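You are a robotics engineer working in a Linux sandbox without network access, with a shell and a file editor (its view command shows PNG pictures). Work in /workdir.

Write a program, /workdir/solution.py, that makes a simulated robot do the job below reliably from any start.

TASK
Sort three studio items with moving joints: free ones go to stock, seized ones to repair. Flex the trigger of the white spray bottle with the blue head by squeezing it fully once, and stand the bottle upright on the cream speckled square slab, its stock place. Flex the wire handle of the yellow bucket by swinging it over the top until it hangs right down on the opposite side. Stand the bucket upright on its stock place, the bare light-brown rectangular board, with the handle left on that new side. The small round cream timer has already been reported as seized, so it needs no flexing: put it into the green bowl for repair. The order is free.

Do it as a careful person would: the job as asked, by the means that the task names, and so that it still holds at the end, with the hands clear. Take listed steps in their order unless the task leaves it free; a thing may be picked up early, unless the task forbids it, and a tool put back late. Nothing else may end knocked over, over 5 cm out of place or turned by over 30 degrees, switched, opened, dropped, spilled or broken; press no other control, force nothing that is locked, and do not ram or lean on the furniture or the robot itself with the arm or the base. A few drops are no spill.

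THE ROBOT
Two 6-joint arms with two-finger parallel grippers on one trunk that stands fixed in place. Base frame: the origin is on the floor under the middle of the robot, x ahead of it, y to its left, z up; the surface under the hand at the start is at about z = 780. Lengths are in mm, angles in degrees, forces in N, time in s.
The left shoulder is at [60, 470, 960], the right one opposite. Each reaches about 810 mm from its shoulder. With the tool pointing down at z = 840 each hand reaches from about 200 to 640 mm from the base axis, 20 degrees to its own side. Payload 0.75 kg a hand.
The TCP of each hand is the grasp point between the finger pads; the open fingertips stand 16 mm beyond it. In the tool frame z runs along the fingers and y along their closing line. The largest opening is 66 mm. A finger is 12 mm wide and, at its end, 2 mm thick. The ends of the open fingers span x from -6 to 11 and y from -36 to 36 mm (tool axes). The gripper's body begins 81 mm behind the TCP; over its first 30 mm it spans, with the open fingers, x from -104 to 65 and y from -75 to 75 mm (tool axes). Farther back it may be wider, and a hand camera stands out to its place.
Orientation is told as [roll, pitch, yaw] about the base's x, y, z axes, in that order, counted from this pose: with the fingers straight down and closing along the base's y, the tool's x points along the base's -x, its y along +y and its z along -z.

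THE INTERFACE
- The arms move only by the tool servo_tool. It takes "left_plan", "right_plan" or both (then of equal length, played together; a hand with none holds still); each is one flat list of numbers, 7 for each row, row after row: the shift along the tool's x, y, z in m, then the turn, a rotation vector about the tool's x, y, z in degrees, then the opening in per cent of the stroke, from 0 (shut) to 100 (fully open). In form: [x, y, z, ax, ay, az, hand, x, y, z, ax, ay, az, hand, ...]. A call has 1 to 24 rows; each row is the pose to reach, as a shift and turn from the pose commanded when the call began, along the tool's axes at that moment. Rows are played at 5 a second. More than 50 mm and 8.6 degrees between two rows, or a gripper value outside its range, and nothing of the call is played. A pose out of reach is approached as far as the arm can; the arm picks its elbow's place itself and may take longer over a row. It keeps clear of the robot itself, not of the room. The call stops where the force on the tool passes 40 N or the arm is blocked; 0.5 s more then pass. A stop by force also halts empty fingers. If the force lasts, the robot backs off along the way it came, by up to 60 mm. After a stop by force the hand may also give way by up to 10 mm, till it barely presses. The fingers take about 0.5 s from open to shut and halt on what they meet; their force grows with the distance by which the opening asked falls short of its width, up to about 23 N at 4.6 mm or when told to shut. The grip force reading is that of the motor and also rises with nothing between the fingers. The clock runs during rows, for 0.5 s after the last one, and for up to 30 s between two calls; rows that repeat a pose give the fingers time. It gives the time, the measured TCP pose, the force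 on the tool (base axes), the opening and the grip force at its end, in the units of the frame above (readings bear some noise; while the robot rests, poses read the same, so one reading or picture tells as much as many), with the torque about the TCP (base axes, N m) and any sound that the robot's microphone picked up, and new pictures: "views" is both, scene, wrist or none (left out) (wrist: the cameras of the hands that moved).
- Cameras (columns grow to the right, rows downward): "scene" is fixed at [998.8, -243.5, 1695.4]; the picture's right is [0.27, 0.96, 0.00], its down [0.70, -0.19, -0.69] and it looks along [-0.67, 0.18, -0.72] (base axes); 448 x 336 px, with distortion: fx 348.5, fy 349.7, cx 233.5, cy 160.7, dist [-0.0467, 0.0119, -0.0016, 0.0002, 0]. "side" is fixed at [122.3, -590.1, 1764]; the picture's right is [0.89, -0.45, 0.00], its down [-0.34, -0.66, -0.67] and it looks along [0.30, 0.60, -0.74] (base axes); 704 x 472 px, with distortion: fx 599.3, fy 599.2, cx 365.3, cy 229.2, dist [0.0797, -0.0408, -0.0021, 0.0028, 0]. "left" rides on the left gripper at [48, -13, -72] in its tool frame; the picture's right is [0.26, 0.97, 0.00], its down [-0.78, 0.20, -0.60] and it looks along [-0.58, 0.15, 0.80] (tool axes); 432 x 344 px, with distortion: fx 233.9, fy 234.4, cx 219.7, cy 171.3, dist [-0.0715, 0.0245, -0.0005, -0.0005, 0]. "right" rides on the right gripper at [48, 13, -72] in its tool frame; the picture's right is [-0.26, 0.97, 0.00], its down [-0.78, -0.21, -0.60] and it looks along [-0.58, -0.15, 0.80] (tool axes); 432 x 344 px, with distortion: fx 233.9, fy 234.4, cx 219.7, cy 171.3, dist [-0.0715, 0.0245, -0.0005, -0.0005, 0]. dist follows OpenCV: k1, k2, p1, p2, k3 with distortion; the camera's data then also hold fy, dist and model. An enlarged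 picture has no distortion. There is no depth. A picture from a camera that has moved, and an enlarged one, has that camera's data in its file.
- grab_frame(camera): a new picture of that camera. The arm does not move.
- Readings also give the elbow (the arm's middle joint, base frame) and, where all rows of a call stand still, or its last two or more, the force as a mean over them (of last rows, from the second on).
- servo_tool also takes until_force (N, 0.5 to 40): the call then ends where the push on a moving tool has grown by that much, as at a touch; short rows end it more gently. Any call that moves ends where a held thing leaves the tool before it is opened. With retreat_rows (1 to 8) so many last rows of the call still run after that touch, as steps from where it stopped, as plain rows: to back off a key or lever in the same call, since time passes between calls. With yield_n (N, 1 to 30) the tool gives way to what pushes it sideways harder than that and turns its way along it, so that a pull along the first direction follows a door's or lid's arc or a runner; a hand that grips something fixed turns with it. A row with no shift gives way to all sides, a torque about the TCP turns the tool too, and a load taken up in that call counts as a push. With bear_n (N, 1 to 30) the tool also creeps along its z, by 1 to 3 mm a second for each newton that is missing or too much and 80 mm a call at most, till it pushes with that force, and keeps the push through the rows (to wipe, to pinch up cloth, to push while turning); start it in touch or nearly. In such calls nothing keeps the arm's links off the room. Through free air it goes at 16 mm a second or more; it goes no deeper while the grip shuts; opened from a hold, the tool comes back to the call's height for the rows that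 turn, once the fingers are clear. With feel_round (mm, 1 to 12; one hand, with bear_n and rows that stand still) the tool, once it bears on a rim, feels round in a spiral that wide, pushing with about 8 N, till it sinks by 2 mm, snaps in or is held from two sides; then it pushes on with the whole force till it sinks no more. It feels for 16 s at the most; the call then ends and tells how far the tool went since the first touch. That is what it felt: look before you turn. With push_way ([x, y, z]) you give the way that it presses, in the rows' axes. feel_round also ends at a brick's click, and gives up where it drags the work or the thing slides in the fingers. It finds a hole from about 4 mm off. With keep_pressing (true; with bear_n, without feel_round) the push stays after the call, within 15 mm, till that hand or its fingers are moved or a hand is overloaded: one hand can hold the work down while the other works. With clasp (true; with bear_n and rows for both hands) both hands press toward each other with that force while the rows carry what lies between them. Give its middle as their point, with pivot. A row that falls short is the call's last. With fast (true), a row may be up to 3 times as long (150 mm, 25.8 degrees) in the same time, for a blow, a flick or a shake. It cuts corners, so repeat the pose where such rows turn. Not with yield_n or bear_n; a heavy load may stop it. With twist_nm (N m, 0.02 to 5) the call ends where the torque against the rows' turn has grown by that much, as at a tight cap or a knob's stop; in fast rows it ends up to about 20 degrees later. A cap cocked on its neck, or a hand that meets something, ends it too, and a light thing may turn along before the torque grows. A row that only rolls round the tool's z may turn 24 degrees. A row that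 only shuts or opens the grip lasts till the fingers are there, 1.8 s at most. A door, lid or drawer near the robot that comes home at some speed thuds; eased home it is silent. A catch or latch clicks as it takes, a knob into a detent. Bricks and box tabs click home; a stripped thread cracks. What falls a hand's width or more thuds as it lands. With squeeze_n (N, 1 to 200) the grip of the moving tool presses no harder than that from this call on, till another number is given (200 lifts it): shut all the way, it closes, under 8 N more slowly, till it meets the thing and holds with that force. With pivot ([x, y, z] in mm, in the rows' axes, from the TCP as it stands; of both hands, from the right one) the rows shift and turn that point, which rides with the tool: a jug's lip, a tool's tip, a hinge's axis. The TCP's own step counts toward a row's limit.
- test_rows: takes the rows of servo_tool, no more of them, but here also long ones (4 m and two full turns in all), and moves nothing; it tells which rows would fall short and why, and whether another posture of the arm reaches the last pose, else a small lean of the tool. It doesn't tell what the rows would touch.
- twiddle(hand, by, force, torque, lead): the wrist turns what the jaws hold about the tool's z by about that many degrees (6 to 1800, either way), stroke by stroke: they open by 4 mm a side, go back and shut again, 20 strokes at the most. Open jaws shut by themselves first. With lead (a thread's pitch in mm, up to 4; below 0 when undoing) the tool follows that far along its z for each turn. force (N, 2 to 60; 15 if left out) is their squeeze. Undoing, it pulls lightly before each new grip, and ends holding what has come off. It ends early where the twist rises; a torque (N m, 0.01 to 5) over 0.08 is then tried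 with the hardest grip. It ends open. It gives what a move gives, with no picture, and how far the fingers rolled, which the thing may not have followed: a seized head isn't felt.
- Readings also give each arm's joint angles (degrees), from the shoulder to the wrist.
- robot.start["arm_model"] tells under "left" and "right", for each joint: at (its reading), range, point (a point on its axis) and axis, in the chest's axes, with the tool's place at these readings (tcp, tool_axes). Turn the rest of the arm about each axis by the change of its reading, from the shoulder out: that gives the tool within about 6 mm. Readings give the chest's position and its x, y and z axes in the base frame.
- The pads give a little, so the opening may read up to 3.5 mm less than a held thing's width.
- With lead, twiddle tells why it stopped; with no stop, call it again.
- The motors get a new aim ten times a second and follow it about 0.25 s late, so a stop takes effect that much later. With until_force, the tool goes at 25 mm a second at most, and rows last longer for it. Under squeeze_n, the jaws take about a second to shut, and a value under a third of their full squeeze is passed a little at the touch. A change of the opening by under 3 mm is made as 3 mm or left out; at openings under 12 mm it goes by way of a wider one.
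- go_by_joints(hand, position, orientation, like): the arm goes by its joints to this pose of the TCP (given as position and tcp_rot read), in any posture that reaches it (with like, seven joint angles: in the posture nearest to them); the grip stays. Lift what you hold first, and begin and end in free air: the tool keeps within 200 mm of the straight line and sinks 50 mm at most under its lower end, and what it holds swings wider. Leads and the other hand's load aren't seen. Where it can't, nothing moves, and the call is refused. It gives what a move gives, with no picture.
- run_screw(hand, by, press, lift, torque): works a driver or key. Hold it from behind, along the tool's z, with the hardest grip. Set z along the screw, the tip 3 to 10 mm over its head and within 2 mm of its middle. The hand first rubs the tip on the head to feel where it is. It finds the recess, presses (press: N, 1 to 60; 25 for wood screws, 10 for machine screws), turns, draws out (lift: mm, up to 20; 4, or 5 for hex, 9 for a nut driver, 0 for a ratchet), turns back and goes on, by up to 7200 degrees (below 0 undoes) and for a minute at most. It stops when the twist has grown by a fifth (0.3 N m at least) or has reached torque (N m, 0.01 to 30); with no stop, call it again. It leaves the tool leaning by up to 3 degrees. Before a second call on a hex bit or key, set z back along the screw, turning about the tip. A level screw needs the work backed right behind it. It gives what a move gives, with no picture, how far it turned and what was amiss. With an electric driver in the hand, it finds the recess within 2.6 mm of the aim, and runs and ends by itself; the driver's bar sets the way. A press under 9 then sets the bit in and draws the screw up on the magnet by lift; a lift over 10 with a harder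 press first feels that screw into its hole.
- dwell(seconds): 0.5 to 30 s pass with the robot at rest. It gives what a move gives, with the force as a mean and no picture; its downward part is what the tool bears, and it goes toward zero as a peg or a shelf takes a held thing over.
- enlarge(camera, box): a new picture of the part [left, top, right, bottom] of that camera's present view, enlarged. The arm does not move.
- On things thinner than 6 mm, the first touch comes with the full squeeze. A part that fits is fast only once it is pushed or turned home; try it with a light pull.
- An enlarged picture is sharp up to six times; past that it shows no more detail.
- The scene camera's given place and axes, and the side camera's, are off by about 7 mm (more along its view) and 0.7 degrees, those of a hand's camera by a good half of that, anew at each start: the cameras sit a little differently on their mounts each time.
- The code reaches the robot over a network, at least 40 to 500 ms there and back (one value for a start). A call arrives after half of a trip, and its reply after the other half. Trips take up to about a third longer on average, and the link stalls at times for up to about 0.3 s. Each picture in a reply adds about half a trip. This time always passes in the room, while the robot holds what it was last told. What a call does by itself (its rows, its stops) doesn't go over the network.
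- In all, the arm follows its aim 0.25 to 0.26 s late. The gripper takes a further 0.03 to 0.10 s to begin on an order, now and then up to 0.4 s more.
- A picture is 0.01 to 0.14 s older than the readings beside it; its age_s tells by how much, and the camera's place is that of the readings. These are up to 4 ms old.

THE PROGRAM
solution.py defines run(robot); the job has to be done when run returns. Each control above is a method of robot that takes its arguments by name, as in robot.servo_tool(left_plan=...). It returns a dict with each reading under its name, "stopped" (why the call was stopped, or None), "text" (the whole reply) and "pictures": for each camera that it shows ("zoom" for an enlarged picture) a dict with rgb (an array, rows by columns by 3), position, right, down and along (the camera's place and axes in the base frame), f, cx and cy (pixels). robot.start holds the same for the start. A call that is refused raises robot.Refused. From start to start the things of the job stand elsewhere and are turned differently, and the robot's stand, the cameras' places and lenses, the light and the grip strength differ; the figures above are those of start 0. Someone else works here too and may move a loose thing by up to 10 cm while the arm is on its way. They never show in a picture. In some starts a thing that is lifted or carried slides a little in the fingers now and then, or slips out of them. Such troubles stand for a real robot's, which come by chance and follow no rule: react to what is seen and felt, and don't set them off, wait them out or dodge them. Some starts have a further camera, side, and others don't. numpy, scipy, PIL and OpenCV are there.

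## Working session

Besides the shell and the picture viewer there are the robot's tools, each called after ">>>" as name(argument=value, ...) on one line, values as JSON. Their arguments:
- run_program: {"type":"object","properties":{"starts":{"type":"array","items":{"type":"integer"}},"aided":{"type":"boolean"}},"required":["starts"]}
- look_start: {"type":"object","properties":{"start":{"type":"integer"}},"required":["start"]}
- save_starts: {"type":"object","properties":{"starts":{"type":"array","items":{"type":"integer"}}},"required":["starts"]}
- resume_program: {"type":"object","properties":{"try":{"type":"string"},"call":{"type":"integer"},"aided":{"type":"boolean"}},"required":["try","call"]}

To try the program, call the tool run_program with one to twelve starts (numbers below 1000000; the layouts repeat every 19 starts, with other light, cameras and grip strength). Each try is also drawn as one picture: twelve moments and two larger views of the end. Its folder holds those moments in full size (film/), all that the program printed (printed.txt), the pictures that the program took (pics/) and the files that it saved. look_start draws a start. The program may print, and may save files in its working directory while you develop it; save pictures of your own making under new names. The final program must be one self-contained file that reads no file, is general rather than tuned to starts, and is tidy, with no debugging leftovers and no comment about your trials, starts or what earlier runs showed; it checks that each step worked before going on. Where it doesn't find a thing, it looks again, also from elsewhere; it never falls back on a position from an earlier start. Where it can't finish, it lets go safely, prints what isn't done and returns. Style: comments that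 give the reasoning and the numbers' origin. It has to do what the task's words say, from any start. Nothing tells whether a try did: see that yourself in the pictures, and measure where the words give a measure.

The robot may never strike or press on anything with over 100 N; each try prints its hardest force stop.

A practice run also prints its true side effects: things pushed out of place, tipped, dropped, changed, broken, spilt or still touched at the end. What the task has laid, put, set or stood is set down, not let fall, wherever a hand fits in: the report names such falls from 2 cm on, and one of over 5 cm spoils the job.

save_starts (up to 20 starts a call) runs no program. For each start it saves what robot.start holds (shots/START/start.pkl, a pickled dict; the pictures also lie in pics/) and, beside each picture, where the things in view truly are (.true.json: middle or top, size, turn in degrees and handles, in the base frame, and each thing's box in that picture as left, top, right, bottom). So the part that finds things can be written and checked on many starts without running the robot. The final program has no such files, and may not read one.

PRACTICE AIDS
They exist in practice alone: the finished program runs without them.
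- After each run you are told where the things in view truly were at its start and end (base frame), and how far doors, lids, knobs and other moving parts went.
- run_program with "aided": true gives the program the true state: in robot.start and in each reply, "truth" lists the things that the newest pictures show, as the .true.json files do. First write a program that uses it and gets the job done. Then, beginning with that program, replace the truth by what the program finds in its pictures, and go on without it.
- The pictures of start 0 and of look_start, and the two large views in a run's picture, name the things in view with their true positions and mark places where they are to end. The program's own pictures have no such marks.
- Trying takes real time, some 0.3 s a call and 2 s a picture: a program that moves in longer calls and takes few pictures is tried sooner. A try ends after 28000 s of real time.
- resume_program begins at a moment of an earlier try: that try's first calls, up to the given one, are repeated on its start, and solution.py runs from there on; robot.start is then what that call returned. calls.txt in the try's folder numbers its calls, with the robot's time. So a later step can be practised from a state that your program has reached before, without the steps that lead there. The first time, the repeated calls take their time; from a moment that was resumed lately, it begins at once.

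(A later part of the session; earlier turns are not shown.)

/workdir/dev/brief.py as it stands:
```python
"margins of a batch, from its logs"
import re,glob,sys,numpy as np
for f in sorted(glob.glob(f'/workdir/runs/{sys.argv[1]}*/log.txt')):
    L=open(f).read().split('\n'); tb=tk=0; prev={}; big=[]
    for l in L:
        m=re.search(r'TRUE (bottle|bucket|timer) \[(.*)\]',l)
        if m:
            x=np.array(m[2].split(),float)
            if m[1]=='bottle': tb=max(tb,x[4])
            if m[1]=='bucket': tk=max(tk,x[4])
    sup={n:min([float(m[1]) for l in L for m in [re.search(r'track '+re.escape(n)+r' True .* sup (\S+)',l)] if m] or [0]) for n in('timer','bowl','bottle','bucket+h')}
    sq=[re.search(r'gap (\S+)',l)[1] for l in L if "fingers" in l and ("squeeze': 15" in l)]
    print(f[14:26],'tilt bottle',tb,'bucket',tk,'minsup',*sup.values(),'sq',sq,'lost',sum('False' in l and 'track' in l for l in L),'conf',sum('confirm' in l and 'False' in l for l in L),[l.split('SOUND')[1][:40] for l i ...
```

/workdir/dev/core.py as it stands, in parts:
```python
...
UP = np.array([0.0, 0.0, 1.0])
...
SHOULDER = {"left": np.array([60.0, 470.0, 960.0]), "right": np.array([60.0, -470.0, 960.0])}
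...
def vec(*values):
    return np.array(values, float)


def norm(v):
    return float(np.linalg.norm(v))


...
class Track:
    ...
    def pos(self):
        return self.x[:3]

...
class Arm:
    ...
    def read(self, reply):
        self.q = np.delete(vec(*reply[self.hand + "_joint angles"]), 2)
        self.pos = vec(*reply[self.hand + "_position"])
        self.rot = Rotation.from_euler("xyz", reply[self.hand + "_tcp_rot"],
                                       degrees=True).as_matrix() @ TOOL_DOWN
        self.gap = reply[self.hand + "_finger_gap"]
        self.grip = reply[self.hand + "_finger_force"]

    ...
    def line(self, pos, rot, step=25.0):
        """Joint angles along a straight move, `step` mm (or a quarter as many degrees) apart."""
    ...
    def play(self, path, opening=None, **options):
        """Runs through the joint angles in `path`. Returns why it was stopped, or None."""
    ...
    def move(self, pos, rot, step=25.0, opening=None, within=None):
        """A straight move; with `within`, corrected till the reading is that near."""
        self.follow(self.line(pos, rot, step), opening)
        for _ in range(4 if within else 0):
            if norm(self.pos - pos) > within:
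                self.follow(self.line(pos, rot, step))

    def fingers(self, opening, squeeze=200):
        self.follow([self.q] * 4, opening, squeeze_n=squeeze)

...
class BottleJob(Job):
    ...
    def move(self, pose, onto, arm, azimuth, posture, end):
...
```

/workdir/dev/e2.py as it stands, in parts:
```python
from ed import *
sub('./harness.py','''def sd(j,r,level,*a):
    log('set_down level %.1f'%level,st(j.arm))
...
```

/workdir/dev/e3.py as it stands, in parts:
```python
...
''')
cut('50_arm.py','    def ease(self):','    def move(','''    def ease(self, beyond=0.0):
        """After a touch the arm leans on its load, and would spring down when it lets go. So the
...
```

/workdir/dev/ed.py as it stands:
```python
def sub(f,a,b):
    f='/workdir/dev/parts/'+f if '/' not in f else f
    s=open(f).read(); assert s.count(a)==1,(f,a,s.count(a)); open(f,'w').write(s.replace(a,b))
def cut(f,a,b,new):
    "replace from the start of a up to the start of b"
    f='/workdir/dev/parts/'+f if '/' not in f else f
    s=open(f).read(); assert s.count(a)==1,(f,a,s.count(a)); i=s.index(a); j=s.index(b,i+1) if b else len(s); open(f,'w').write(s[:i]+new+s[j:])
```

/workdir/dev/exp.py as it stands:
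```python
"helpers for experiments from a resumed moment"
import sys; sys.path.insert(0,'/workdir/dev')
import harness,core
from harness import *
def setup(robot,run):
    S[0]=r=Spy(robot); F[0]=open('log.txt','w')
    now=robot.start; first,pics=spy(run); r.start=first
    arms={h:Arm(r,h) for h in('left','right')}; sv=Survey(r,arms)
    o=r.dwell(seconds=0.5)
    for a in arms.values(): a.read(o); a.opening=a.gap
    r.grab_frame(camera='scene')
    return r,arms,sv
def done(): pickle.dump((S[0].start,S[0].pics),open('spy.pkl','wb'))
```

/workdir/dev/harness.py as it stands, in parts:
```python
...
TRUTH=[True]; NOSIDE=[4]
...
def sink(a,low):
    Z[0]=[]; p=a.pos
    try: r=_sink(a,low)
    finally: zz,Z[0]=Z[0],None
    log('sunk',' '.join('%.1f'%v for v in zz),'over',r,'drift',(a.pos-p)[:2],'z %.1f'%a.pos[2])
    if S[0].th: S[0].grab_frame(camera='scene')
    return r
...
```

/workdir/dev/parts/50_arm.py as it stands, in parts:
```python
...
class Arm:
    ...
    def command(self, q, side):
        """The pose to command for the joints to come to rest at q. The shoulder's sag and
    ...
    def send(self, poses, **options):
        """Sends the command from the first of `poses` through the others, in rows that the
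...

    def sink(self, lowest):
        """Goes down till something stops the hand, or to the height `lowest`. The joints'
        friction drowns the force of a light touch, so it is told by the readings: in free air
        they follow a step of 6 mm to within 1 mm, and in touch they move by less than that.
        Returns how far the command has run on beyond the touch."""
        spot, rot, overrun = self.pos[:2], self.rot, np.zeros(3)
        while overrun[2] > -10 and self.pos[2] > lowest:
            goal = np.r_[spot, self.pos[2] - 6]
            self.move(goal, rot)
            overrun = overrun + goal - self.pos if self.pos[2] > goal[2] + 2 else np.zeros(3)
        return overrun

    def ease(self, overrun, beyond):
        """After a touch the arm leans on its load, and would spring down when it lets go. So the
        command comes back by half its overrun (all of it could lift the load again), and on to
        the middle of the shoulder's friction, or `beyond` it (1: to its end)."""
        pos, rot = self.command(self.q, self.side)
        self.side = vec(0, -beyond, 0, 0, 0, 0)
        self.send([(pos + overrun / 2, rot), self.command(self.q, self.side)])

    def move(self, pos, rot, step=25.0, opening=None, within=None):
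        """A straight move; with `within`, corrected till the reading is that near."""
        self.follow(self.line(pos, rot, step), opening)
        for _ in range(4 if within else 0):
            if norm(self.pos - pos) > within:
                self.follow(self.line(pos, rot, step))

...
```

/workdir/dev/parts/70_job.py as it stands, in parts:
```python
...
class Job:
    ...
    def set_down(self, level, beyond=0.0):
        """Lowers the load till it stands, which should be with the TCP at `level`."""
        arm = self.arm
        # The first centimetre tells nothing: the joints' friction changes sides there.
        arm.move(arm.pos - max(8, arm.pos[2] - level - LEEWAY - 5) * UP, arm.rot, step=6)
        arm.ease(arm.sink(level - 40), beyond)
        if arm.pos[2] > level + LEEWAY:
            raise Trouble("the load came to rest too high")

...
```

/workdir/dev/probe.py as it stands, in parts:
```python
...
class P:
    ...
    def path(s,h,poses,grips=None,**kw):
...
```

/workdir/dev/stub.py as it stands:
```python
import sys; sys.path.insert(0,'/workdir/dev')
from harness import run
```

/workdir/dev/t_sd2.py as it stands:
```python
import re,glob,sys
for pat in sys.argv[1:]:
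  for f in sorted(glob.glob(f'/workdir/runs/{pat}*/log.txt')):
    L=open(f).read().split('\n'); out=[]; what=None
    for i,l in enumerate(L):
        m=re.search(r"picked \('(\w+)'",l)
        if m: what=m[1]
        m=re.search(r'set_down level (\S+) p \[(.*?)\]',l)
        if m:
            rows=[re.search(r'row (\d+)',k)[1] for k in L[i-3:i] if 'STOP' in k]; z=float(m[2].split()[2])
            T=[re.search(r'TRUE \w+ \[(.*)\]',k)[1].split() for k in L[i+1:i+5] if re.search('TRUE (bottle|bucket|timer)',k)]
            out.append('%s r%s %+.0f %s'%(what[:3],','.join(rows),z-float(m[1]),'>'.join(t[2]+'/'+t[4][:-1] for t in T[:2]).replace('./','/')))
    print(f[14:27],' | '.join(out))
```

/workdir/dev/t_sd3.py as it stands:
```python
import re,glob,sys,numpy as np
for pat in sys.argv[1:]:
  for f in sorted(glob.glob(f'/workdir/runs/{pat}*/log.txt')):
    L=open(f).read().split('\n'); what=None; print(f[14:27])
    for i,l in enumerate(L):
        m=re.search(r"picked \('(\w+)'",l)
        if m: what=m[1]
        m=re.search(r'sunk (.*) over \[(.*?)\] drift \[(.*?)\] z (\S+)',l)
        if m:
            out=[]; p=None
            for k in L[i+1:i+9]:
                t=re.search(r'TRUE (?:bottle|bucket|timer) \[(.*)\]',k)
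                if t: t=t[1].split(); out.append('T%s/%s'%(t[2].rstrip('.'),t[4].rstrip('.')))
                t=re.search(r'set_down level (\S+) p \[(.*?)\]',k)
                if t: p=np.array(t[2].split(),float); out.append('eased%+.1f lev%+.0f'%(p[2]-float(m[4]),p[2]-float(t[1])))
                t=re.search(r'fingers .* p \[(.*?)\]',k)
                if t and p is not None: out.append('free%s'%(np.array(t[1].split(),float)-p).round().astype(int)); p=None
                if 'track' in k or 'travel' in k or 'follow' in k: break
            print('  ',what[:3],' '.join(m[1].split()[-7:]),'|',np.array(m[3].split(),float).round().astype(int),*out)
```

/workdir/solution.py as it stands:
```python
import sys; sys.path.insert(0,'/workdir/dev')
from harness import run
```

View /workdir/runs/081_start391/film.png

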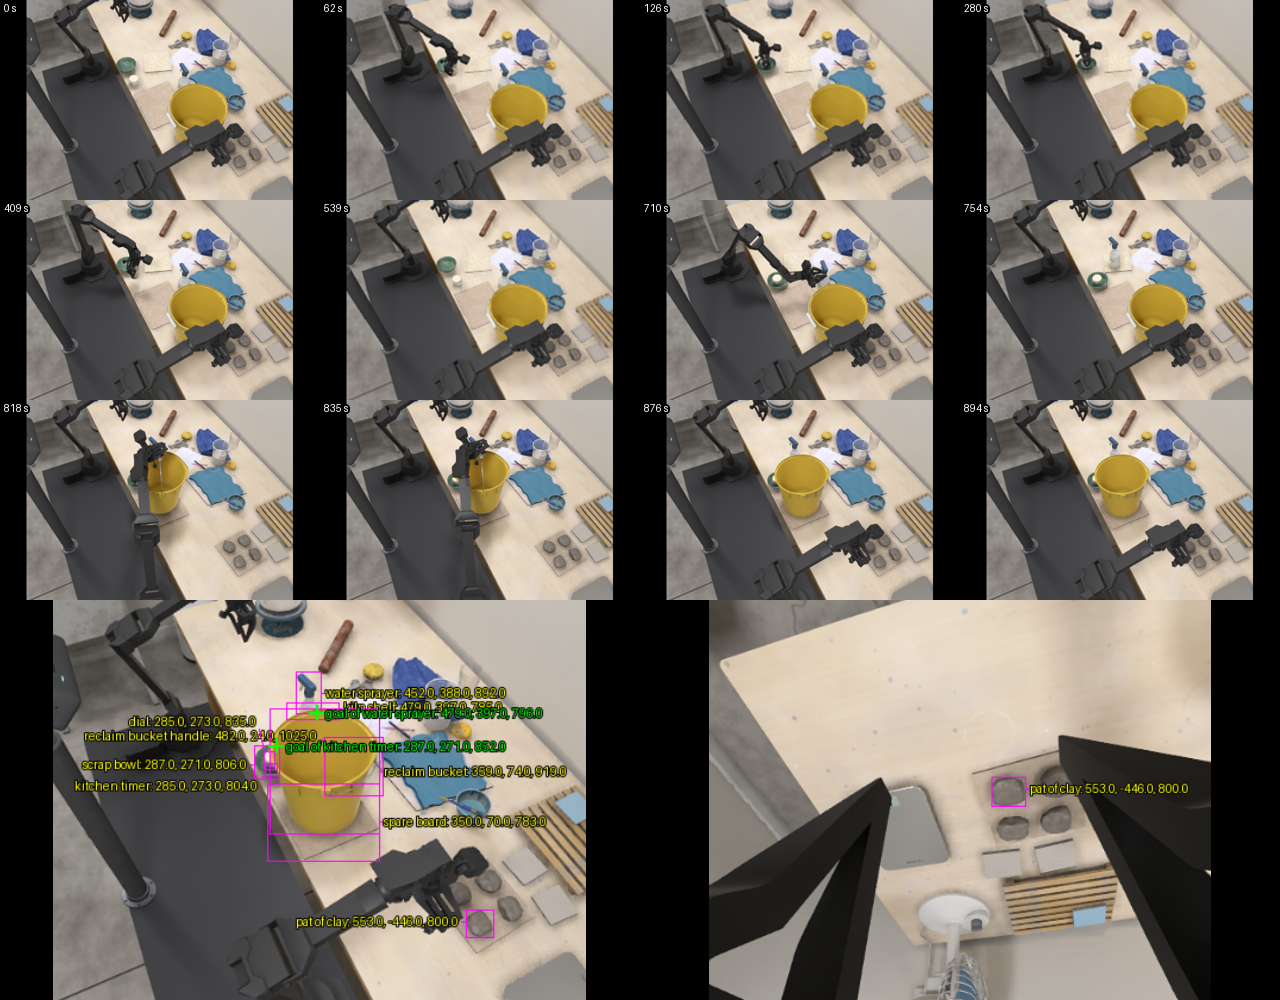

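```bash
cd /workdir/runs/081_start391; grep -n "TRUE bowl" log.txt | head; grep -B14 -A8 -m1 "TRUE bowl \[28" log.txt | cut -c1-150; cat ../../dev/parts/60_survey.py
```

```text
60:156 158s   TRUE bowl [273. 428. 806.   2.   0.]
158:415 456s   TRUE bowl [274. 430. 806.   2.   0.]
208:557 618s   TRUE bowl [289. 271. 806. -22.   1.]
212:560 624s   TRUE bowl [287. 271. 806. -22.   0.]
513 563s   track timer True [284.2 274.2 778.8 -43.5  -1.4   1.3  -0.2] sup 0.95
515 567s fingers left (0,) {} p [284.4 273.3 815.7] q [ 42.   9. 131.  -3.  40.   2.] gap 60.9 grip 22.3
518 572s picked ('timer', 62.0, 86.5) p [284.1 273.5 902.3] q [ 42.  -3. 125.  -2.  58.   0.] gap 60.9 grip 22.0
519 572s   TRUE timer [282. 275. 883. -49.   0.]
521 575s   TRUE timer [282. 415. 882. -22.   1.]
521 575s   track bowl True [275.1 433.5 780.1 -16.   -1.5   1.2  -0.1] sup 0.69
523 576s   TRUE timer [274. 432. 872. -22.   1.]
523 576s   track bowl True [274.  433.2 780.2 -15.9  -1.4   1.   -0.1] sup 0.69
538 593s STOP stopped in row 2 (left hand): the force on the tool passed its limit at 46 N (the readings are from after the 
538 593s PRINT timer into the bowl: the left arm was stopped: stopped in row 2 (left hand): the force on the tool passed its limit at 46 N (the readin
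555 617s STOP stopped in row 2 (left hand): the force on the tool passed its limit at 40 N (the readings are from after the 
555 617s PRINT the left arm was stopped: stopped in row 2 (left hand): the force on the tool passed its limit at 40 N (the readings are from after the
556 618s fingers left (66.0,) {} p [287.5 269.5 805.1] q [ 43.  11. 132.  -4.  36.   2.] gap 62.8 grip 0.0
557 618s   TRUE timer [287. 273. 805. -47.   1.]
557 618s   TRUE bowl [289. 271. 806. -22.   1.]
559 624s travel left p [ 301.5  471.1 1155.1] q [ -1. -19.  91.   1. 108.  -1.] gap 65.9 grip 0.1
559 624s PRINT NOT done: timer into the bowl
560 624s   TRUE timer [285. 273. 804. -48.   0.]
560 624s   TRUE bowl [287. 271. 806. -22.   0.]
561 624s confirm slab True
563 624s   sight scene bottle 0.83 [499.9  72.2 779.6  90. ] err [-20.1 -27.8]
567 624s   sight side bottle 0.69 [524.5 105.3 779.8  89.7] err [4.5 5.3]
571 643s travel left p [386.7 101.9 957.3] q [ 71.  28. 109.  82. -74. -43.] gap 65.9 grip 0.2
# ----------------------------------------------------------------------------------------
# Where the things are
# ----------------------------------------------------------------------------------------

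THINGS = {"timer": TIMER, "bowl": BOWL, "bottle": BOTTLE, "slab": SLAB, "bucket": BUCKET, "board": BOARD}
# Radius and height of an upright cylinder round each thing that an arm could strike.
BULK = {"timer": (TIMER_RADIUS, TIMER_HEIGHT), "bowl": (BOWL_RADIUS, BOWL_FLOOR + TIMER_HEIGHT),
        "bottle": (60.0, 204.0), "bucket": (HANDLE_RADIUS + 5, BUCKET_HEIGHT)}
WORK_MIDDLE, WORK_HALF = vec(450, 0, TABLE_Z), (300, 600)  # the table within the arms' reach
# Quality of a sighting: roughly the share of its outline that fits. Clutter can match half.
SURE, LIKELY, FAINT = 0.7, 0.55, 0.4


class Survey:
    """Finds things with the fixed cameras, and with the hands' where those fail. A camera
    places everything up to 35 mm off, but all alike; so each camera's sightings are kept
    apart, and the way from a thing to its goal is taken within one camera."""

    def __init__(self, robot, arms):
        self.robot, self.arms = robot, arms
        pictures = robot.start["pictures"]
        self.tints = {camera: View(pic).tint for camera, pic in pictures.items()}
        self.fixed = [camera for camera in pictures if camera not in arms]
        self.seen = {}
        self.raised = None  # the bucket's turn, while its handle may be standing up

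    def place(self, name):
        """[x, y, z, yaw]: the mean of the sightings, with the turn of the best."""
        poses = list(self.seen[name].values())
        return np.r_[np.mean(poses, axis=0)[:3], poses[0][3]]

    def way(self, name, goal):
        """The level shift that takes one thing onto another."""
        ways = [self.seen[goal][c] - pose for c, pose in self.seen[name].items() if c in self.seen[goal]]
        return np.mean(ways or [self.place(goal) - self.place(name)], axis=0)[:3] * (1, 1, 0)

    def obstacles(self, but=None):
        found = [(*self.place(name)[:2], radius, TABLE_Z + height)
                 for name, (radius, height) in BULK.items() if name in self.seen and name != but]
        if self.raised is not None and but != "bucket":
            for y in (-110, -55, 0, 55, 110):
                x, y, z = rot_z(self.raised) @ (0, y, np.sqrt(160**2 - y**2)) + self.place("bucket")[:3]
                found.append((x, y, 30, z + HINGE_HEIGHT))
        return found

    def look(self, camera):
        return View(self.robot.grab_frame(camera=camera)["pictures"][camera], self.tints[camera])

    def close_up(self, camera, view, shape, pose):
        rot, shift = standing(view)(pose)
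        uv = view.pixels(np.concatenate([corners for _, corners in shape.parts]) @ rot.T + shift)
        middle = (uv.min(0) + uv.max(0)) / 2
        half = np.maximum(0.65 * np.ptp(uv, axis=0).max(), view.size / 14)
        box = np.r_[np.clip(middle - half, 0, view.size - 20), np.clip(middle + half, 20, view.size)]
        reply = self.robot.enlarge(camera=camera, box=[int(v) for v in box])
        return View(reply["pictures"]["zoom"], self.tints[camera])

    def close_ups(self, shape, name, height=0.0):
        """For each fixed camera that has seen a thing: an enlarged picture of a shape `height`
        over its place, and that pose."""
        for camera, pose in list(self.seen[name].items()):
            if camera in self.fixed:
                pose = pose + (0, 0, height, 0)
                yield self.close_up(camera, self.look(camera), shape, pose), pose

    def check(self, camera, view, shape, pose, half, yaw=None):
        """(quality, pose) of the best match near a pose, in an enlarged picture."""
        zoom, z = self.close_up(camera, view, shape, pose), pose[2]
        score, pose = search(zoom, shape, pose, (half, half), yaw)[0]
        for _ in range(2):  # the second round starts nearer, and so finds the finer edges
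            pose, _, support = fit(zoom, shape, standing(zoom), pose, np.r_[pose[:2], z, pose[3]],
                                   np.diag([20, 20, 1, 15]) ** 2, shape.grain)
        return (score + support) / 2, pose

    def sight(self, camera, shape, middle, half, yaw=None):
        """(quality, pose) of the best match in one camera."""
        view, found = self.look(camera), [(0.0, None)]
        for score, pose in search(view, shape, middle, half, yaw):
            if score > 0.1 and found[-1][0] < SURE:
                found.append(self.check(camera, view, shape, pose, 30, yaw))
        return max(found, key=lambda item: item[0])

    def hanging(self, shape, goal, height):
        """The level offset of a hanging thing's foot from a goal, and its lean (a rotation
        vector), or None if no fixed camera shows it well."""
        found = []
        for zoom, pose in self.close_ups(shape, goal, height):
            x = np.r_[search(zoom, shape, pose, (60, 60))[0][1][:3], 0, 0]

            def placed(x):
                return zoom.rot.T @ turn([*x[3:], 0]), zoom.rot.T @ (x[:3] - zoom.pos)

            for _ in range(2):
                x, _, support = fit(zoom, shape, placed, x, np.r_[pose[:3], 0, 0],
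                                    np.diag([40, 40, 20, 4, 4]) ** 2, shape.grain)
            if support > LIKELY:
                found.append((np.r_[x[:2] - pose[:2], 0], np.r_[x[3:], 0]))
        return np.mean(found, axis=0) if found else None

    def note(self, name, sightings, least):
        """Keeps the best sighting, if it is good enough, and those that agree with it. A faint
        one is kept only if the fixed cameras have none better."""
        ranked = sorted(sightings.items(), key=lambda item: -item[1][0])
        quality, best = ranked[0][1]
        if quality < least:
            return False
        fair = np.clip(max(sightings[camera][0] for camera in self.fixed), FAINT, LIKELY)
        self.seen[name] = {camera: pose for camera, (score, pose) in ranked
                           if score >= fair and norm(pose[:2] - best[:2]) < 70
                           and THINGS[name].turned_alike(pose[3], best[3])}
        return True

    def confirm(self, name):
        """Makes sure of a thing that may be partly hidden by now, without moving an arm. Such
        a one is measured badly, and two edges of the board fit crosswise as well; so its old
        place stands unless one nearby, turned alike, fits clearly better. Returns whether it does."""
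        if name not in self.seen:
            self.find(name)
            return False
        shape, place, best = THINGS[name], self.place(name), 0.0
        for camera, pose in self.seen[name].items():
            if camera in self.fixed and best < LIKELY:
                quality, now = self.check(camera, self.look(camera), shape, pose, 8, place[3])
                best = max(best, quality if norm(now[:2] - pose[:2]) < 20 else 0.0)
        if best >= LIKELY:
            return True
        sightings = {camera: self.sight(camera, shape, place, (130, 130), place[3]) for camera in self.fixed}
        self.note(name, sightings, max(LIKELY, best + 0.15))
        return norm(self.place(name)[:2] - place[:2]) < 25

    def find(self, name, rise=0.0):
        """Looks everywhere for a thing whose foot is `rise` over the table."""
        where = (THINGS[name], WORK_MIDDLE + rise * UP, WORK_HALF)
        sightings = {camera: self.sight(camera, *where) for camera in self.fixed}
        if self.note(name, sightings, LIKELY):
            return self.place(name)
        for inward, arm in itertools.product((45, 15), self.arms.values()):
            # The home posture, turned inward and with the camera tipped farther down.
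            arm.travel(arm.home + (inward, 0, 0, 0, 10, 0), self.obstacles())
            sightings[arm.hand, inward] = self.sight(arm.hand, *where)
            sightings.update({camera: self.sight(camera, *where) for camera in self.fixed})
            arm.travel(arm.home, self.obstacles())
            if self.note(name, sightings, LIKELY):
                return self.place(name)
        if not self.note(name, sightings, FAINT):
            raise Trouble(f"the {name} is not to be seen")
        return self.place(name)
```

```bash
cd /workdir/dev; grep -n "sunk\|picked" ../runs/081_start381/log.txt | cut -c1-110; cat > x6.py <<'EOF'
import sys; sys.path.insert(0,'/workdir/dev')
from exp import *
RUN,HAND,NAME,OPEN='081_start391','left','kitchen timer',66
def run(robot):
    r,arms,sv=setup(robot,RUN); a=arms[HAND]; a.opening=0; harness.TRUTH[0]=False
    def T():
        t={t['name']:t for t in r.grab_frame(camera='scene')['truth']}[NAME]; return '%d/%d'%(t['centre'][2],t.get('tilt',0))
    def show(s,x=''): print(s,a.pos.round(1),T(),x)
    a.side=vec(0,1,0,0,0,0); p,R=a.pos,a.rot; show('start',a.q[1:3])
    for n in(3,1.5):
        for i in range(3):
            t=r.time
            o=r.servo_tool(**{HAND+'_plan':[0,0,0,0,0,0,0]*15},bear_n=n,push_way=[float(v) for v in -a.rot[2]],views='none'); a.read(o)
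            show('bear %g'%n,'%s %.1fs %s'%(o[HAND+'_wrist_force'],r.time-t,o['stopped']))
        if n==3: print(o['text'][:260])
        a.side=vec(0,1,0,0,0,0); a.fingers(OPEN); show('open'); a.fingers(0)
        a.move(p,R,8,within=2); a.move(p,R,8,within=2); show('up')
EOF
cp x6.py ../solution.py
```

```text
37:81 89s picked ('timer', 62.0, 86.5) p [380.2  73.7 904.9] q [52. 34. 69. -2. 77.  3.] gap 60.8 grip 30.0
43:98 112s sunk 6.1 5.9 5.2 6.8 5.3 7.3 5.9 3.4 0.4 0.3 over [ -3.5   2.8 -13.9] drift [ 2.3 -1.6] z 824.2
81:168 228s picked ('bottle', 30.0, np.float64(25.1585201424557)) p [ 572.8 -104.7  942.4] q [ 50.  42.  85.  
93:185 250s sunk 6.3 0.0 0.0 over [ -0.6   0.4 -12. ] drift [0. 0.] z 930.4
155:268 350s picked ('handle', 18.0, np.float64(31.516325143408494)) p [ 477.1 -387.6 1200.9] q [ -11.   -1.  
163:288 377s sunk 6.1 11.8 7.1 0.9 0.0 over [  0.2   0.5 -11.1] drift [-0.1 -0.5] z 1170.4
```

>>> resume_program(try="081_start391", call=54, aided=true)

```text
start 391: the program ran to its end; ended at 80 s after 29 calls; force stops 0; side effects: kitchen timer was let fall 4 cm into its place; picture: runs/082_start391/film.png
truly, at the start (base frame, mm): kitchen timer middle [267.0, 285.0, 797.0], turned -44.0 degrees; scrap bowl middle [271.0, 427.0, 806.0], turned 3.0 degrees; reclaim bucket handle middle [297.0, -190.0, 1018.0], turned to 93.0 degrees (shut 93.0, open -93.0); trigger of the water sprayer middle [520.0, 142.0, 939.0], turned to -0.0 degrees (shut 0.0, open 22.0); water sprayer middle [520.0, 113.0, 882.0], turned -90.0 degrees; kiln shelf middle [479.0, 397.0, 785.0], turned 160.0 degrees; reclaim bucket middle [430.0, -190.0, 912.0], turned -90.0 degrees; spare board middle [350.0, 70.0, 783.0], turned -90.0 degrees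; dial middle [267.0, 285.0, 828.0], turned to 0.0 degrees (shut 0.0, open 355.0); pat of clay middle [553.0, -446.0, 800.0], turned -2.0 degrees
truly, at the end (base frame, mm): kitchen timer middle [278.0, 426.0, 804.0], turned -18.0 degrees; scrap bowl middle [274.0, 427.0, 806.0], turned 2.0 degrees; reclaim bucket handle middle [297.0, -190.0, 1018.0], turned to 93.0 degrees (shut 93.0, open -93.0); trigger of the water sprayer middle [520.0, 142.0, 939.0], turned to -0.0 degrees (shut 0.0, open 22.0); water sprayer middle [520.0, 113.0, 882.0], turned -90.0 degrees; kiln shelf middle [479.0, 397.0, 785.0], turned 160.0 degrees; reclaim bucket middle [430.0, -190.0, 912.0], turned -90.0 degrees; spare board middle [350.0, 70.0, 783.0], turned -90.0 degrees; dial middle [278.0, 426.0, 835.0], turned to 0.0 degrees (shut 0.0, open 355.0); clay scrap middle [629.0, 475.0, 783.0], turned -90.0 degrees; clay scrap middle [658.0, 495.0, 792.0], turned -87.0 degrees; paper pattern middle [670.0, 340.0, 781.0], its own corners [[541.0, 377.0, 780.0], [618.0, 219.0, 780.0], [789.0, 302.0, 786.0], [727.0, 430.0, 787.0]], 100% lying open; clay scrap middle [670.0, 497.0, 783.0], turned -90.0 degrees; pat of clay middle [553.0, -446.0, 800.0], turned -2.0 degrees; clay scrap middle [698.0, 501.0, 790.0], turned -90.0 degrees; clay scrap middle [697.0, 458.0, 783.0], turned -90.0 degrees
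truly, parts that move: reclaim bucket handle turns from 93 (shut) to -93 (open) degrees: 93 at the start, 93 to 93 on the way, 93 at the end; trigger of the water sprayer turns from 0 (shut) to 22 (open) degrees: -0 at the start, -0 to -0 on the way, -0 at the end; dial turns from 0 (shut) to 355 (open) degrees: 0 at the start, 0 to 0 on the way, 0 at the end
start [270.8 429.6 892.8] 874/1 [-17.6 142.5]
bear 3 [272.8 429.8 886.1] 867/2 [1.9, 0.5, 6.6] 4.1s None
bear 3 [272.7 429.7 877.1] 858/2 [3.6, -0.5, 3.4] 3.8s None
bear 3 [272.7 429.8 868.3] 850/2 [1.4, 0.2, 6.9] 3.9s None
time: 51.4
left_position: [272.7, 429.8, 868.3]
left_tcp_rot: [1.8, -2.0, -15.8]
left_wrist_force: [1.4, 0.2, 6.9]
left_mean force: [1.18, -0.4, 6.09]
left_moment: [0.03, 0.47, 0.05]
left_finger_gap: 60.9
left_finger_force: 22.2
left_joint angles: [12.3, -14.4
open [272.6 430.4 867.6] 804/0 
up [271.3 429.8 893.4] 804/0 
bear 1.5 [275.6 428.2 893.5] 804/0 [0.1, 0.8, 6.4] 3.9s None
bear 1.5 [276.4 427.9 890.3] 804/0 [1.4, 0.7, 8.2] 3.8s None
bear 1.5 [276.5 428.1 886.2] 804/0 [1.3, -0.9, 6.8] 3.9s None
open [276.1 428.1 885.3] 804/0 
up [271.2 429.4 893.6] 804/0
```

```bash
cd /workdir/dev; cat > e1.py <<'EOF'
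from ed import *
cut('50_arm.py','    def sink(self, lowest):','    def move(self, pos','''    def sink(self, lowest):
        """Goes down in steps till something stops the hand, or to the height `lowest`. The
        joints' friction drowns the force of a light touch, so that is told by the readings
        falling behind; in free air they lose less than a seventh of each step."""
        lever = norm((self.pos - SHOULDER[self.hand])[:2]) / 1000
        give, behind = 3 + 25 * lever**2, 0.0  # the arm gives so far under 4 N; 10 N move the load
        while behind < give and self.pos[2] > lowest:
            height, step = self.pos[2], 0.6 * give
            self.move(self.pos - step * UP, self.rot)
            behind = max(0.0, behind + 6 / 7 * step - (height - self.pos[2]))

    def ease(self, beyond=0.0):
        """After a touch the arm leans on its load, and would spring down when it lets go. So the
        command is raised to the middle of the shoulder's friction, or `beyond` it (1: to its end)."""
        leaning, self.side = self.side, vec(0, -beyond, 0, 0, 0, 0)
        self.send([self.command(self.q, leaning), self.command(self.q, self.side)])

''')
sub('70_job.py','''        arm.ease(arm.sink(level - 40), beyond)
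''','''        arm.sink(level - 25)
        arm.ease(beyond)
''')
sub('./harness.py',"'over',r,","'over',vec(0),")
EOF
PYTHONPATH=. python3 e1.py; sh build.sh; cp stub.py ../solution.py; python3 t_sd2.py 073 077 | cut -c1-150; sed -i 's/split()\[-7:\]/split()[-9:]/' t_sd3.py
```

```text
077_start2001 tim r18,3 -1 804/0 | bot r7,3 +0 892/1 | han r12,3 +10 921/0>919/0
077_start2004 tim r18,3 -0 804/0 | bot r9,3 -0 893/1>892/0 | han r16,3 -0 921/0>919/0
077_start362/ tim r18,3 +2 804/0 | bot r3,3 +17 906/3>890/1 | bot r8,4 -7 889/0 | bot r10,2 -7 892/1>892/0 | han r8,3 -4 923/0>919/0
077_start365/ tim r17,3 +2 805/1 | bot r5,3 +5 892/1 | han r16,3 -2 922/2>919/0
077_start368/ tim r18,3 +0 804/0 | bot r3,2,2 +6 895/1>895/10 | bot r4,11,4 -6 893/2>892/0 | han r16,3 +2 923/2>919/0
077_start379/ tim r19,3 -0 805/1 | bot r5,5 +3 893/1>892/0 | han r4,3 +10 926/0>919/0
```

>>> run_program(starts=[391,397,381,383,388,400], aided=true)

```text
start 391: the program ran to its end; ended at 568 s after 542 calls; force stops 2, the hardest at 43 N; side effects: none; picture: runs/083_start391/film.png
truly, at the start (base frame, mm): kitchen timer middle [267.0, 285.0, 797.0], turned -44.0 degrees; scrap bowl middle [271.0, 427.0, 806.0], turned 3.0 degrees; reclaim bucket handle middle [297.0, -190.0, 1018.0], turned to 93.0 degrees (shut 93.0, open -93.0); trigger of the water sprayer middle [520.0, 142.0, 939.0], turned to -0.0 degrees (shut 0.0, open 22.0); water sprayer middle [520.0, 113.0, 882.0], turned -90.0 degrees; kiln shelf middle [479.0, 397.0, 785.0], turned 160.0 degrees; reclaim bucket middle [430.0, -190.0, 912.0], turned -90.0 degrees; spare board middle [350.0, 70.0, 783.0], turned -90.0 degrees; dial middle [267.0, 285.0, 828.0], turned to 0.0 degrees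 (shut 0.0, open 355.0); pat of clay middle [553.0, -446.0, 800.0], turned -2.0 degrees
truly, at the end (base frame, mm): kitchen timer middle [279.0, 428.0, 804.0], turned -19.0 degrees; scrap bowl middle [276.0, 427.0, 806.0], turned 2.0 degrees; reclaim bucket handle middle [423.0, -43.0, 1025.0], turned to -93.0 degrees (shut 93.0, open -93.0); trigger of the water sprayer middle [435.0, 413.0, 949.0], turned to -0.0 degrees (shut 0.0, open 22.0); water sprayer middle [449.0, 387.0, 892.0], turned -61.0 degrees; kiln shelf middle [479.0, 397.0, 785.0], turned 160.0 degrees; reclaim bucket middle [353.0, 70.0, 919.0], turned -148.0 degrees; spare board middle [350.0, 70.0, 783.0], turned -90.0 degrees; dial middle [279.0, 428.0, 835.0], turned to 0.0 degrees (shut 0.0, open 355.0); pat of clay middle [553.0, -446.0, 800.0], turned -2.0 degrees
truly, parts that move: reclaim bucket handle turns from 93 (shut) to -93 (open) degrees: 93 at the start, -93 to 93 on the way, -93 at the end; trigger of the water sprayer turns from 0 (shut) to 22 (open) degrees: -0 at the start, -0 to 22 on the way, -0 at the end; dial turns from 0 (shut) to 355 (open) degrees: 0 at the start, 0 to 0 on the way, 0 at the end
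timer into the bowl: the left arm was stopped: stopped in row 2 (left hand): the force on the tool passed its limit at 43 N (the readings are from after the stop); the commanded pose is now the measured one; looking again
timer into the bowl: the left arm was stopped: stopped in row 2 (left hand): the force on the tool passed its limit at 40 N (the readings are from after the stop); the commanded pose is now the measured one; looking again
done: timer into the bowl
done: spray bottle flexed and on the slab
bucket handle swung over and bucket on the board: the bucket is no longer where it was; looking again
done: bucket handle swung over and bucket on the board

start 397: the program ran to its end; ended at 457 s after 378 calls; force stops 0; side effects: none; picture: runs/083_start397/film.png
truly, at the start (base frame, mm): kitchen timer middle [303.0, 239.0, 797.0], turned 11.0 degrees; scrap bowl middle [282.0, 376.0, 806.0], turned 154.0 degrees; reclaim bucket handle middle [297.0, -240.0, 1018.0], turned to 93.0 degrees (shut 93.0, open -93.0); trigger of the water sprayer middle [520.0, 92.0, 939.0], turned to -0.0 degrees (shut 0.0, open 22.0); water sprayer middle [520.0, 63.0, 882.0], turned -90.0 degrees; kiln shelf middle [511.0, 278.0, 785.0], turned -1.0 degrees; reclaim bucket middle [430.0, -240.0, 912.0], turned -90.0 degrees; spare board middle [350.0, 20.0, 783.0], turned -90.0 degrees; dial middle [303.0, 239.0, 828.0], turned to 0.0 degrees (shut 0.0, open 355.0); pat of clay middle [553.0, -496.0, 800.0], turned -2.0 degrees; pat of clay middle [553.0, -400.0, 800.0], turned -90.0 degrees
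truly, at the end (base frame, mm): kitchen timer middle [287.0, 373.0, 804.0], turned 32.0 degrees; scrap bowl middle [283.0, 375.0, 806.0], turned 154.0 degrees; reclaim bucket handle middle [465.0, -43.0, 1025.0], turned to -93.0 degrees (shut 93.0, open -93.0); trigger of the water sprayer middle [485.0, 308.0, 949.0], turned to -0.0 degrees (shut 0.0, open 22.0); water sprayer middle [485.0, 278.0, 892.0], turned -90.0 degrees; kiln shelf middle [511.0, 278.0, 785.0], turned -1.0 degrees; reclaim bucket middle [350.0, 23.0, 919.0], turned -120.0 degrees; spare board middle [350.0, 20.0, 783.0], turned -90.0 degrees; dial middle [287.0, 373.0, 835.0], turned to 0.0 degrees (shut 0.0, open 355.0); pat of clay middle [553.0, -496.0, 800.0], turned -2.0 degrees; pat of clay middle [553.0, -400.0, 800.0], turned -90.0 degrees
truly, parts that move: reclaim bucket handle turns from 93 (shut) to -93 (open) degrees: 93 at the start, -93 to 93 on the way, -93 at the end; trigger of the water sprayer turns from 0 (shut) to 22 (open) degrees: -0 at the start, -0 to 22 on the way, -0 at the end; dial turns from 0 (shut) to 355 (open) degrees: 0 at the start, 0 to 0 on the way, 0 at the end; left table drawer slides from 0 (shut) to 330 (open) mm: 0 at the start, 0 to 0 on the way, 0 at the end
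done: timer into the bowl
done: spray bottle flexed and on the slab
bucket handle swung over and bucket on the board: the bucket is no longer where it was; looking again
done: bucket handle swung over and bucket on the board

start 381: the program ran to its end; ended at 450 s after 354 calls; force stops 1, the hardest at 40 N; side effects: none; picture: runs/083_start381/film.png
truly, at the start (base frame, mm): kitchen timer middle [324.0, 93.0, 797.0], turned -142.0 degrees; scrap bowl middle [335.0, 275.0, 806.0], turned -120.0 degrees; reclaim bucket handle middle [347.0, -390.0, 1018.0], turned to 93.0 degrees (shut 93.0, open -93.0); trigger of the water sprayer middle [570.0, -58.0, 939.0], turned to -0.0 degrees (shut 0.0, open 22.0); water sprayer middle [570.0, -87.0, 882.0], turned -90.0 degrees; kiln shelf middle [540.0, 174.0, 785.0], turned -171.0 degrees; reclaim bucket middle [480.0, -390.0, 912.0], turned -90.0 degrees; spare board middle [400.0, -130.0, 783.0], turned -90.0 degrees
truly, at the end (base frame, mm): kitchen timer middle [339.0, 275.0, 804.0], turned -121.0 degrees; scrap bowl middle [337.0, 273.0, 806.0], turned -120.0 degrees; reclaim bucket handle middle [520.0, -185.0, 1025.0], turned to -93.0 degrees (shut 93.0, open -93.0); trigger of the water sprayer middle [476.0, 198.0, 949.0], turned to -0.0 degrees (shut 0.0, open 22.0); water sprayer middle [501.0, 183.0, 892.0], turned -31.0 degrees; kiln shelf middle [540.0, 174.0, 785.0], turned -171.0 degrees; reclaim bucket middle [401.0, -128.0, 919.0], turned -116.0 degrees; spare board middle [400.0, -130.0, 783.0], turned -90.0 degrees; dial middle [339.0, 275.0, 835.0], turned to 0.0 degrees (shut 0.0, open 355.0)
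truly, parts that move: reclaim bucket handle turns from 93 (shut) to -93 (open) degrees: 93 at the start, -93 to 93 on the way, -93 at the end; trigger of the water sprayer turns from 0 (shut) to 22 (open) degrees: -0 at the start, -0 to 22 on the way, -0 at the end; dial turns from 0 (shut) to 355 (open) degrees: 0 at the start, 0 to 0 on the way, 0 at the end
done: timer into the bowl
done: spray bottle flexed and on the slab
done: bucket handle swung over and bucket on the board

start 383: the program ran to its end; ended at 378 s after 334 calls; force stops 0; side effects: none; picture: runs/083_start383/film.png
truly, at the start (base frame, mm): kitchen timer middle [402.0, 219.0, 797.0], turned 73.0 degrees; scrap bowl middle [354.0, 460.0, 806.0], turned 117.0 degrees; reclaim bucket handle middle [347.0, -240.0, 1018.0], turned to 93.0 degrees (shut 93.0, open -93.0); trigger of the water sprayer middle [570.0, 92.0, 939.0], turned to -0.0 degrees (shut 0.0, open 22.0); water sprayer middle [570.0, 63.0, 882.0], turned -90.0 degrees; kiln shelf middle [553.0, 335.0, 785.0], turned -97.0 degrees; reclaim bucket middle [480.0, -240.0, 912.0], turned -90.0 degrees; spare board middle [400.0, 20.0, 783.0], turned -90.0 degrees; dial middle [402.0, 219.0, 828.0], turned to 0.0 degrees (shut 0.0, open 355.0)
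truly, at the end (base frame, mm): kitchen timer middle [356.0, 461.0, 804.0], turned 117.0 degrees; scrap bowl middle [356.0, 460.0, 806.0], turned 117.0 degrees; reclaim bucket handle middle [507.0, -56.0, 1025.0], turned to -93.0 degrees (shut 93.0, open -93.0); trigger of the water sprayer middle [527.0, 369.0, 949.0], turned to -0.0 degrees (shut 0.0, open 22.0); water sprayer middle [527.0, 339.0, 892.0], turned -89.0 degrees; kiln shelf middle [553.0, 335.0, 785.0], turned -97.0 degrees; reclaim bucket middle [395.0, 16.0, 919.0], turned -123.0 degrees; spare board middle [400.0, 20.0, 783.0], turned -90.0 degrees; dial middle [356.0, 461.0, 835.0], turned to 0.0 degrees (shut 0.0, open 355.0)
truly, parts that move: reclaim bucket handle turns from 93 (shut) to -93 (open) degrees: 93 at the start, -93 to 93 on the way, -93 at the end; trigger of the water sprayer turns from 0 (shut) to 22 (open) degrees: -0 at the start, -0 to 22 on the way, -0 at the end; dial turns from 0 (shut) to 355 (open) degrees: 0 at the start, 0 to 0 on the way, 0 at the end
timer into the bowl: the timer is no longer where it was; looking again
done: timer into the bowl
done: spray bottle flexed and on the slab
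done: bucket handle swung over and bucket on the board

start 388: the program ran to its end; ended at 374 s after 302 calls; force stops 0; side effects: none; picture: runs/083_start388/film.png
truly, at the start (base frame, mm): kitchen timer middle [363.0, 283.0, 797.0], turned 42.0 degrees; scrap bowl middle [445.0, 443.0, 806.0], turned 1.0 degrees; reclaim bucket handle middle [347.0, -240.0, 1018.0], turned to 93.0 degrees (shut 93.0, open -93.0); trigger of the water sprayer middle [570.0, 92.0, 939.0], turned to -0.0 degrees (shut 0.0, open 22.0); water sprayer middle [570.0, 63.0, 882.0], turned -90.0 degrees; kiln shelf middle [510.0, 270.0, 785.0], turned -90.0 degrees; reclaim bucket middle [480.0, -240.0, 912.0], turned -90.0 degrees; spare board middle [400.0, 20.0, 783.0], turned -90.0 degrees; dial middle [363.0, 283.0, 828.0], turned to 0.0 degrees (shut 0.0, open 355.0)
truly, at the end (base frame, mm): kitchen timer middle [450.0, 445.0, 804.0], turned 68.0 degrees; scrap bowl middle [447.0, 443.0, 806.0], turned 1.0 degrees; reclaim bucket handle middle [513.0, -59.0, 1025.0], turned to -93.0 degrees (shut 93.0, open -93.0); trigger of the water sprayer middle [486.0, 300.0, 949.0], turned to -0.0 degrees (shut 0.0, open 22.0); water sprayer middle [485.0, 271.0, 892.0], turned -91.0 degrees; kiln shelf middle [510.0, 270.0, 785.0], turned -90.0 degrees; reclaim bucket middle [404.0, 15.0, 919.0], turned -124.0 degrees; spare board middle [400.0, 20.0, 783.0], turned -90.0 degrees; dial middle [450.0, 445.0, 835.0], turned to 0.0 degrees (shut 0.0, open 355.0)
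truly, parts that move: reclaim bucket handle turns from 93 (shut) to -93 (open) degrees: 93 at the start, -93 to 93 on the way, -93 at the end; trigger of the water sprayer turns from 0 (shut) to 22 (open) degrees: -0 at the start, -0 to 22 on the way, -0 at the end; dial turns from 0 (shut) to 355 (open) degrees: 0 at the start, 0 to 0 on the way, 0 at the end
(no side camera)
done: timer into the bowl
done: spray bottle flexed and on the slab
done: bucket handle swung over and bucket on the board

start 400: the program ran to its end; ended at 318 s after 342 calls; force stops 1, the hardest at 40 N; side effects: none; picture: runs/083_start400/film.png
truly, at the start (base frame, mm): kitchen timer middle [324.0, 93.0, 797.0], turned -142.0 degrees; scrap bowl middle [335.0, 275.0, 806.0], turned -120.0 degrees; reclaim bucket handle middle [347.0, -390.0, 1018.0], turned to 93.0 degrees (shut 93.0, open -93.0); trigger of the water sprayer middle [570.0, -58.0, 939.0], turned to -0.0 degrees (shut 0.0, open 22.0); water sprayer middle [570.0, -87.0, 882.0], turned -90.0 degrees; kiln shelf middle [540.0, 174.0, 785.0], turned -171.0 degrees; reclaim bucket middle [480.0, -390.0, 912.0], turned -90.0 degrees; spare board middle [400.0, -130.0, 783.0], turned -90.0 degrees
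truly, at the end (base frame, mm): kitchen timer middle [339.0, 273.0, 804.0], turned -120.0 degrees; scrap bowl middle [338.0, 273.0, 806.0], turned -119.0 degrees; reclaim bucket handle middle [520.0, -175.0, 1025.0], turned to -93.0 degrees (shut 93.0, open -93.0); trigger of the water sprayer middle [477.0, 196.0, 949.0], turned to -0.0 degrees (shut 0.0, open 22.0); water sprayer middle [502.0, 181.0, 892.0], turned -32.0 degrees; kiln shelf middle [540.0, 174.0, 785.0], turned -171.0 degrees; reclaim bucket middle [396.0, -128.0, 919.0], turned -111.0 degrees; spare board middle [400.0, -130.0, 783.0], turned -90.0 degrees; dial middle [339.0, 273.0, 835.0], turned to 0.0 degrees (shut 0.0, open 355.0)
truly, parts that move: reclaim bucket handle turns from 93 (shut) to -93 (open) degrees: 93 at the start, -93 to 93 on the way, -93 at the end; trigger of the water sprayer turns from 0 (shut) to 22 (open) degrees: -0 at the start, -0 to 22 on the way, -0 at the end; dial turns from 0 (shut) to 355 (open) degrees: 0 at the start, 0 to 0 on the way, 0 at the end; left table drawer slides from 0 (shut) to 330 (open) mm: 0 at the start, 0 to 0 on the way, 0 at the end
done: timer into the bowl
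done: spray bottle flexed and on the slab
done: bucket handle swung over and bucket on the board
```

```bash
cd /workdir/dev; python3 t_sd3.py 083; python3 brief.py 083
```

```text
083_start381/
   tim 2.8 3.3 2.9 3.4 3.3 3.5 0.5 0.7 0.1 | [ 4 -2] T804/0 eased+0.0 lev+0 free[0 0 0]
   bot -3.6 3.1 | [ 1 -1] T905/4 eased-2.9 lev+12 T902/4 free[0 0 6] T892/0
   han 5.0 5.8 5.9 6.4 2.1 0.2 0.1 | [1 2] T919/0 eased+0.0 lev-7 free[-1 -1 -3]
083_start383/
   tim 2.9 2.5 3.5 3.3 3.1 2.6 1.7 0.9 0.1 | [ 3 -1] T804/0 eased+0.2 lev-2 free[-1  0 -3]
   bot 4.9 4.7 3.3 0.3 0.5 | [0 0] T893/1 eased+0.0 lev-0 free[ 0 -1  0] T892/0
   han 4.3 0.0 -0.4 | [-1 -5] T920/0 eased-0.2 lev+11 free[0 0 0]
083_start388/
   tim 3.5 3.0 4.2 4.0 3.0 3.7 1.7 1.1 0.2 | [5 0] T804/1 eased+0.2 lev-2 free[ 1  0 -2]
   bot 4.1 5.4 6.9 0.3 0.2 0.3 | [2 1] T892/0 eased+0.3 lev-2 free[-1 -2 -2]
   han 6.6 3.5 0.3 -0.2 | [ 0 -5] T920/0 eased-0.1 lev+2 free[ 0  0 -1]
083_start391/
   tim 3.2 2.4 3.6 1.9 3.4 2.2 1.5 0.3 0.1 | [2 1] T798/1 eased+0.1 lev-18 free[1 2 0]
   tim 2.6 2.7 2.7 2.6 2.8 1.1 1.0 1.5 1.6 | [ 2 -2] T797/0 eased+0.0 lev-18 free[1 1 0]
   tim 2.7 2.7 2.6 2.7 2.6 1.1 0.4 1.0 1.7 | [ 3 -3] T804/0 eased+0.0 lev+2 free[-1  1 -2]
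   bot 4.7 4.1 1.3 0.2 0.2 | [ 0 -1] T894/4 eased+0.1 lev+4 free[ 0 -1 -2] T892/0
   han 8.4 4.0 0.7 0.5 | [-1 -4] T920/0 eased+0.0 lev-3 free[0 0 1]
083_start397/
   tim 3.2 2.7 1.9 2.8 2.8 1.5 0.5 0.8 0.7 | [ 2 -3] T804/0 eased-0.1 lev-3 free[0 0 0]
   bot 5.1 5.1 0.3 0.2 0.1 | [0 0] T892/0 eased+0.5 lev+3 free[0 0 0]
   han 5.7 -0.3 -0.1 | [ 1 -4] T922/1 eased+0.0 lev+4 free[0 0 0] T919/0
083_start400/
   tim 4.1 3.2 3.5 3.7 3.1 2.6 0.1 0.5 0.1 | [ 2 -2] T804/0 eased-0.6 lev+1 free[0 0 0] T804/0
   bot 7.1 0.3 0.3 | [1 2] T893/3 eased-0.1 lev+4 free[0 0 0] T892/0
   han 4.2 7.3 5.1 5.3 0.7 0.2 0.0 | [3 1] T919/0 eased-0.3 lev-8 free[-2 -1 -4]
083_start381 tilt bottle 4.0 bucket 2.0 minsup 0.9 0.72 0.5 0.56 sq ['52.8'] lost 0 conf 0 []
083_start383 tilt bottle 1.0 bucket 1.0 minsup 0.68 0.7 0.48 0.6 sq ['51.7'] lost 1 conf 0 []
083_start388 tilt bottle 1.0 bucket 2.0 minsup 0.69 0.76 0.56 0.53 sq ['52.0'] lost 0 conf 0 []
083_start391 tilt bottle 4.0 bucket 2.0 minsup 0.85 0.68 0.55 0.42 sq ['51.2'] lost 0 conf 1 []
083_start397 tilt bottle 1.0 bucket 2.0 minsup 0.85 0.73 0.6 0.38 sq ['52.3'] lost 0 conf 1 []
083_start400 tilt bottle 3.0 bucket 3.0 minsup 0.74 0.66 0.53 0.54 sq ['52.5'] lost 0 conf 0 []
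```

```bash
cd /workdir/runs; grep -B5 -A5 STOP 083_start381/log.txt | cut -c1-130; echo; grep -B3 -A4 STOP 083_start400/log.txt | cut -c1-130; echo; grep -B2 -A0 STOP 083_start391/log.txt | cut -c1-130; cd ../dev; cat > x7.py <<'EOF'
import sys; sys.path.insert(0,'/workdir/dev')
from exp import *
RUN,HAND,NAME='081_start391','left','kitchen timer'
def run(robot):
    r,arms,sv=setup(robot,RUN); a=arms[HAND]; a.opening=0; harness.TRUTH[0]=False
    a.side=vec(0,1,0,0,0,0); p,R=a.pos,a.rot
    a.move(np.r_[p[:2],842],R,6); out=[]
    for i in range(17):
        z=a.pos[2]
        if a.play(a.line(a.pos-2.5*UP,a.rot)): out.append('STOP'); break
        out.append('%.1f:%.1f F%s'%(a.pos[2],z-a.pos[2],np.round(r.last[HAND+'_wrist_force']).astype(int).tolist()))
    print(*out,sep=' | '); print(a.q)
EOF
cp x7.py ../solution.py
```

```text
176 236s   grip [ 0.3 -2.6  0.6] [ 0.  -0.3  0.1]
178 239s   TRUE bottle [534.  43. 907. -62.   1.]
178 239s   grip [ 0.2 -2.7  0.5] [ 0.  -0.5 -0.1]
180 242s   TRUE bottle [516. 111. 905. -46.   1.]
180 242s   grip [ 0.3 -3.1  0.8] [ 0.  -0.5 -0. ]
183 248s STOP stopped in row 2 (right hand): the force on the tool passed its limit at 40 N (the readings are from after the
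187 252s   TRUE bottle [496. 176. 898. -30.   1.]
187 252s   grip [ 0.5 -2.5  0.6] [0.  0.1 0.3]
189 252s   TRUE bottle [496. 176. 900. -30.   1.]
189 252s confirm slab True
192 259s sunk -3.6 3.1 over [0.] drift [ 0.7 -0.6] z 944.5

156 168s   grip [ 0.2 -2.2  2. ] [-0.   0.9  0.5]
158 170s   TRUE bottle [519. 108. 906. -45.   3.]
158 170s   grip [ 0.2 -2.4  2.1] [-0.   0.8  0.5]
163 177s STOP stopped in row 2 (right hand): the force on the tool passed its limit at 40 N (the readings are from after the
165 178s   TRUE bottle [498. 175. 900. -29.   3.]
165 178s   grip [ 0.3 -2.1  2. ] [0.  1.1 0.5]
167 178s confirm slab True
171 184s sunk 7.1 0.3 0.3 over [0.] drift [0.6 2.3] z 933.7

54 38s   TRUE timer [272. 427. 875. -17.   1.]
54 38s   track bowl True [270.7 428.4 779.9 -15.9  -1.4   1.   -0.1] sup 0.71
86 73s STOP stopped in row 2 (left hand): the force on the tool passed its limit at 43 N (the readings are from after the 
--
149 143s   TRUE timer [273. 428. 875. -20.   1.]
149 143s   track bowl True [272.9 429.1 780.3 -15.9  -1.5   0.9  -0.1] sup 0.71
180 177s STOP stopped in row 2 (left hand): the force on the tool passed its limit at 40 N (the readings are from after the 
```

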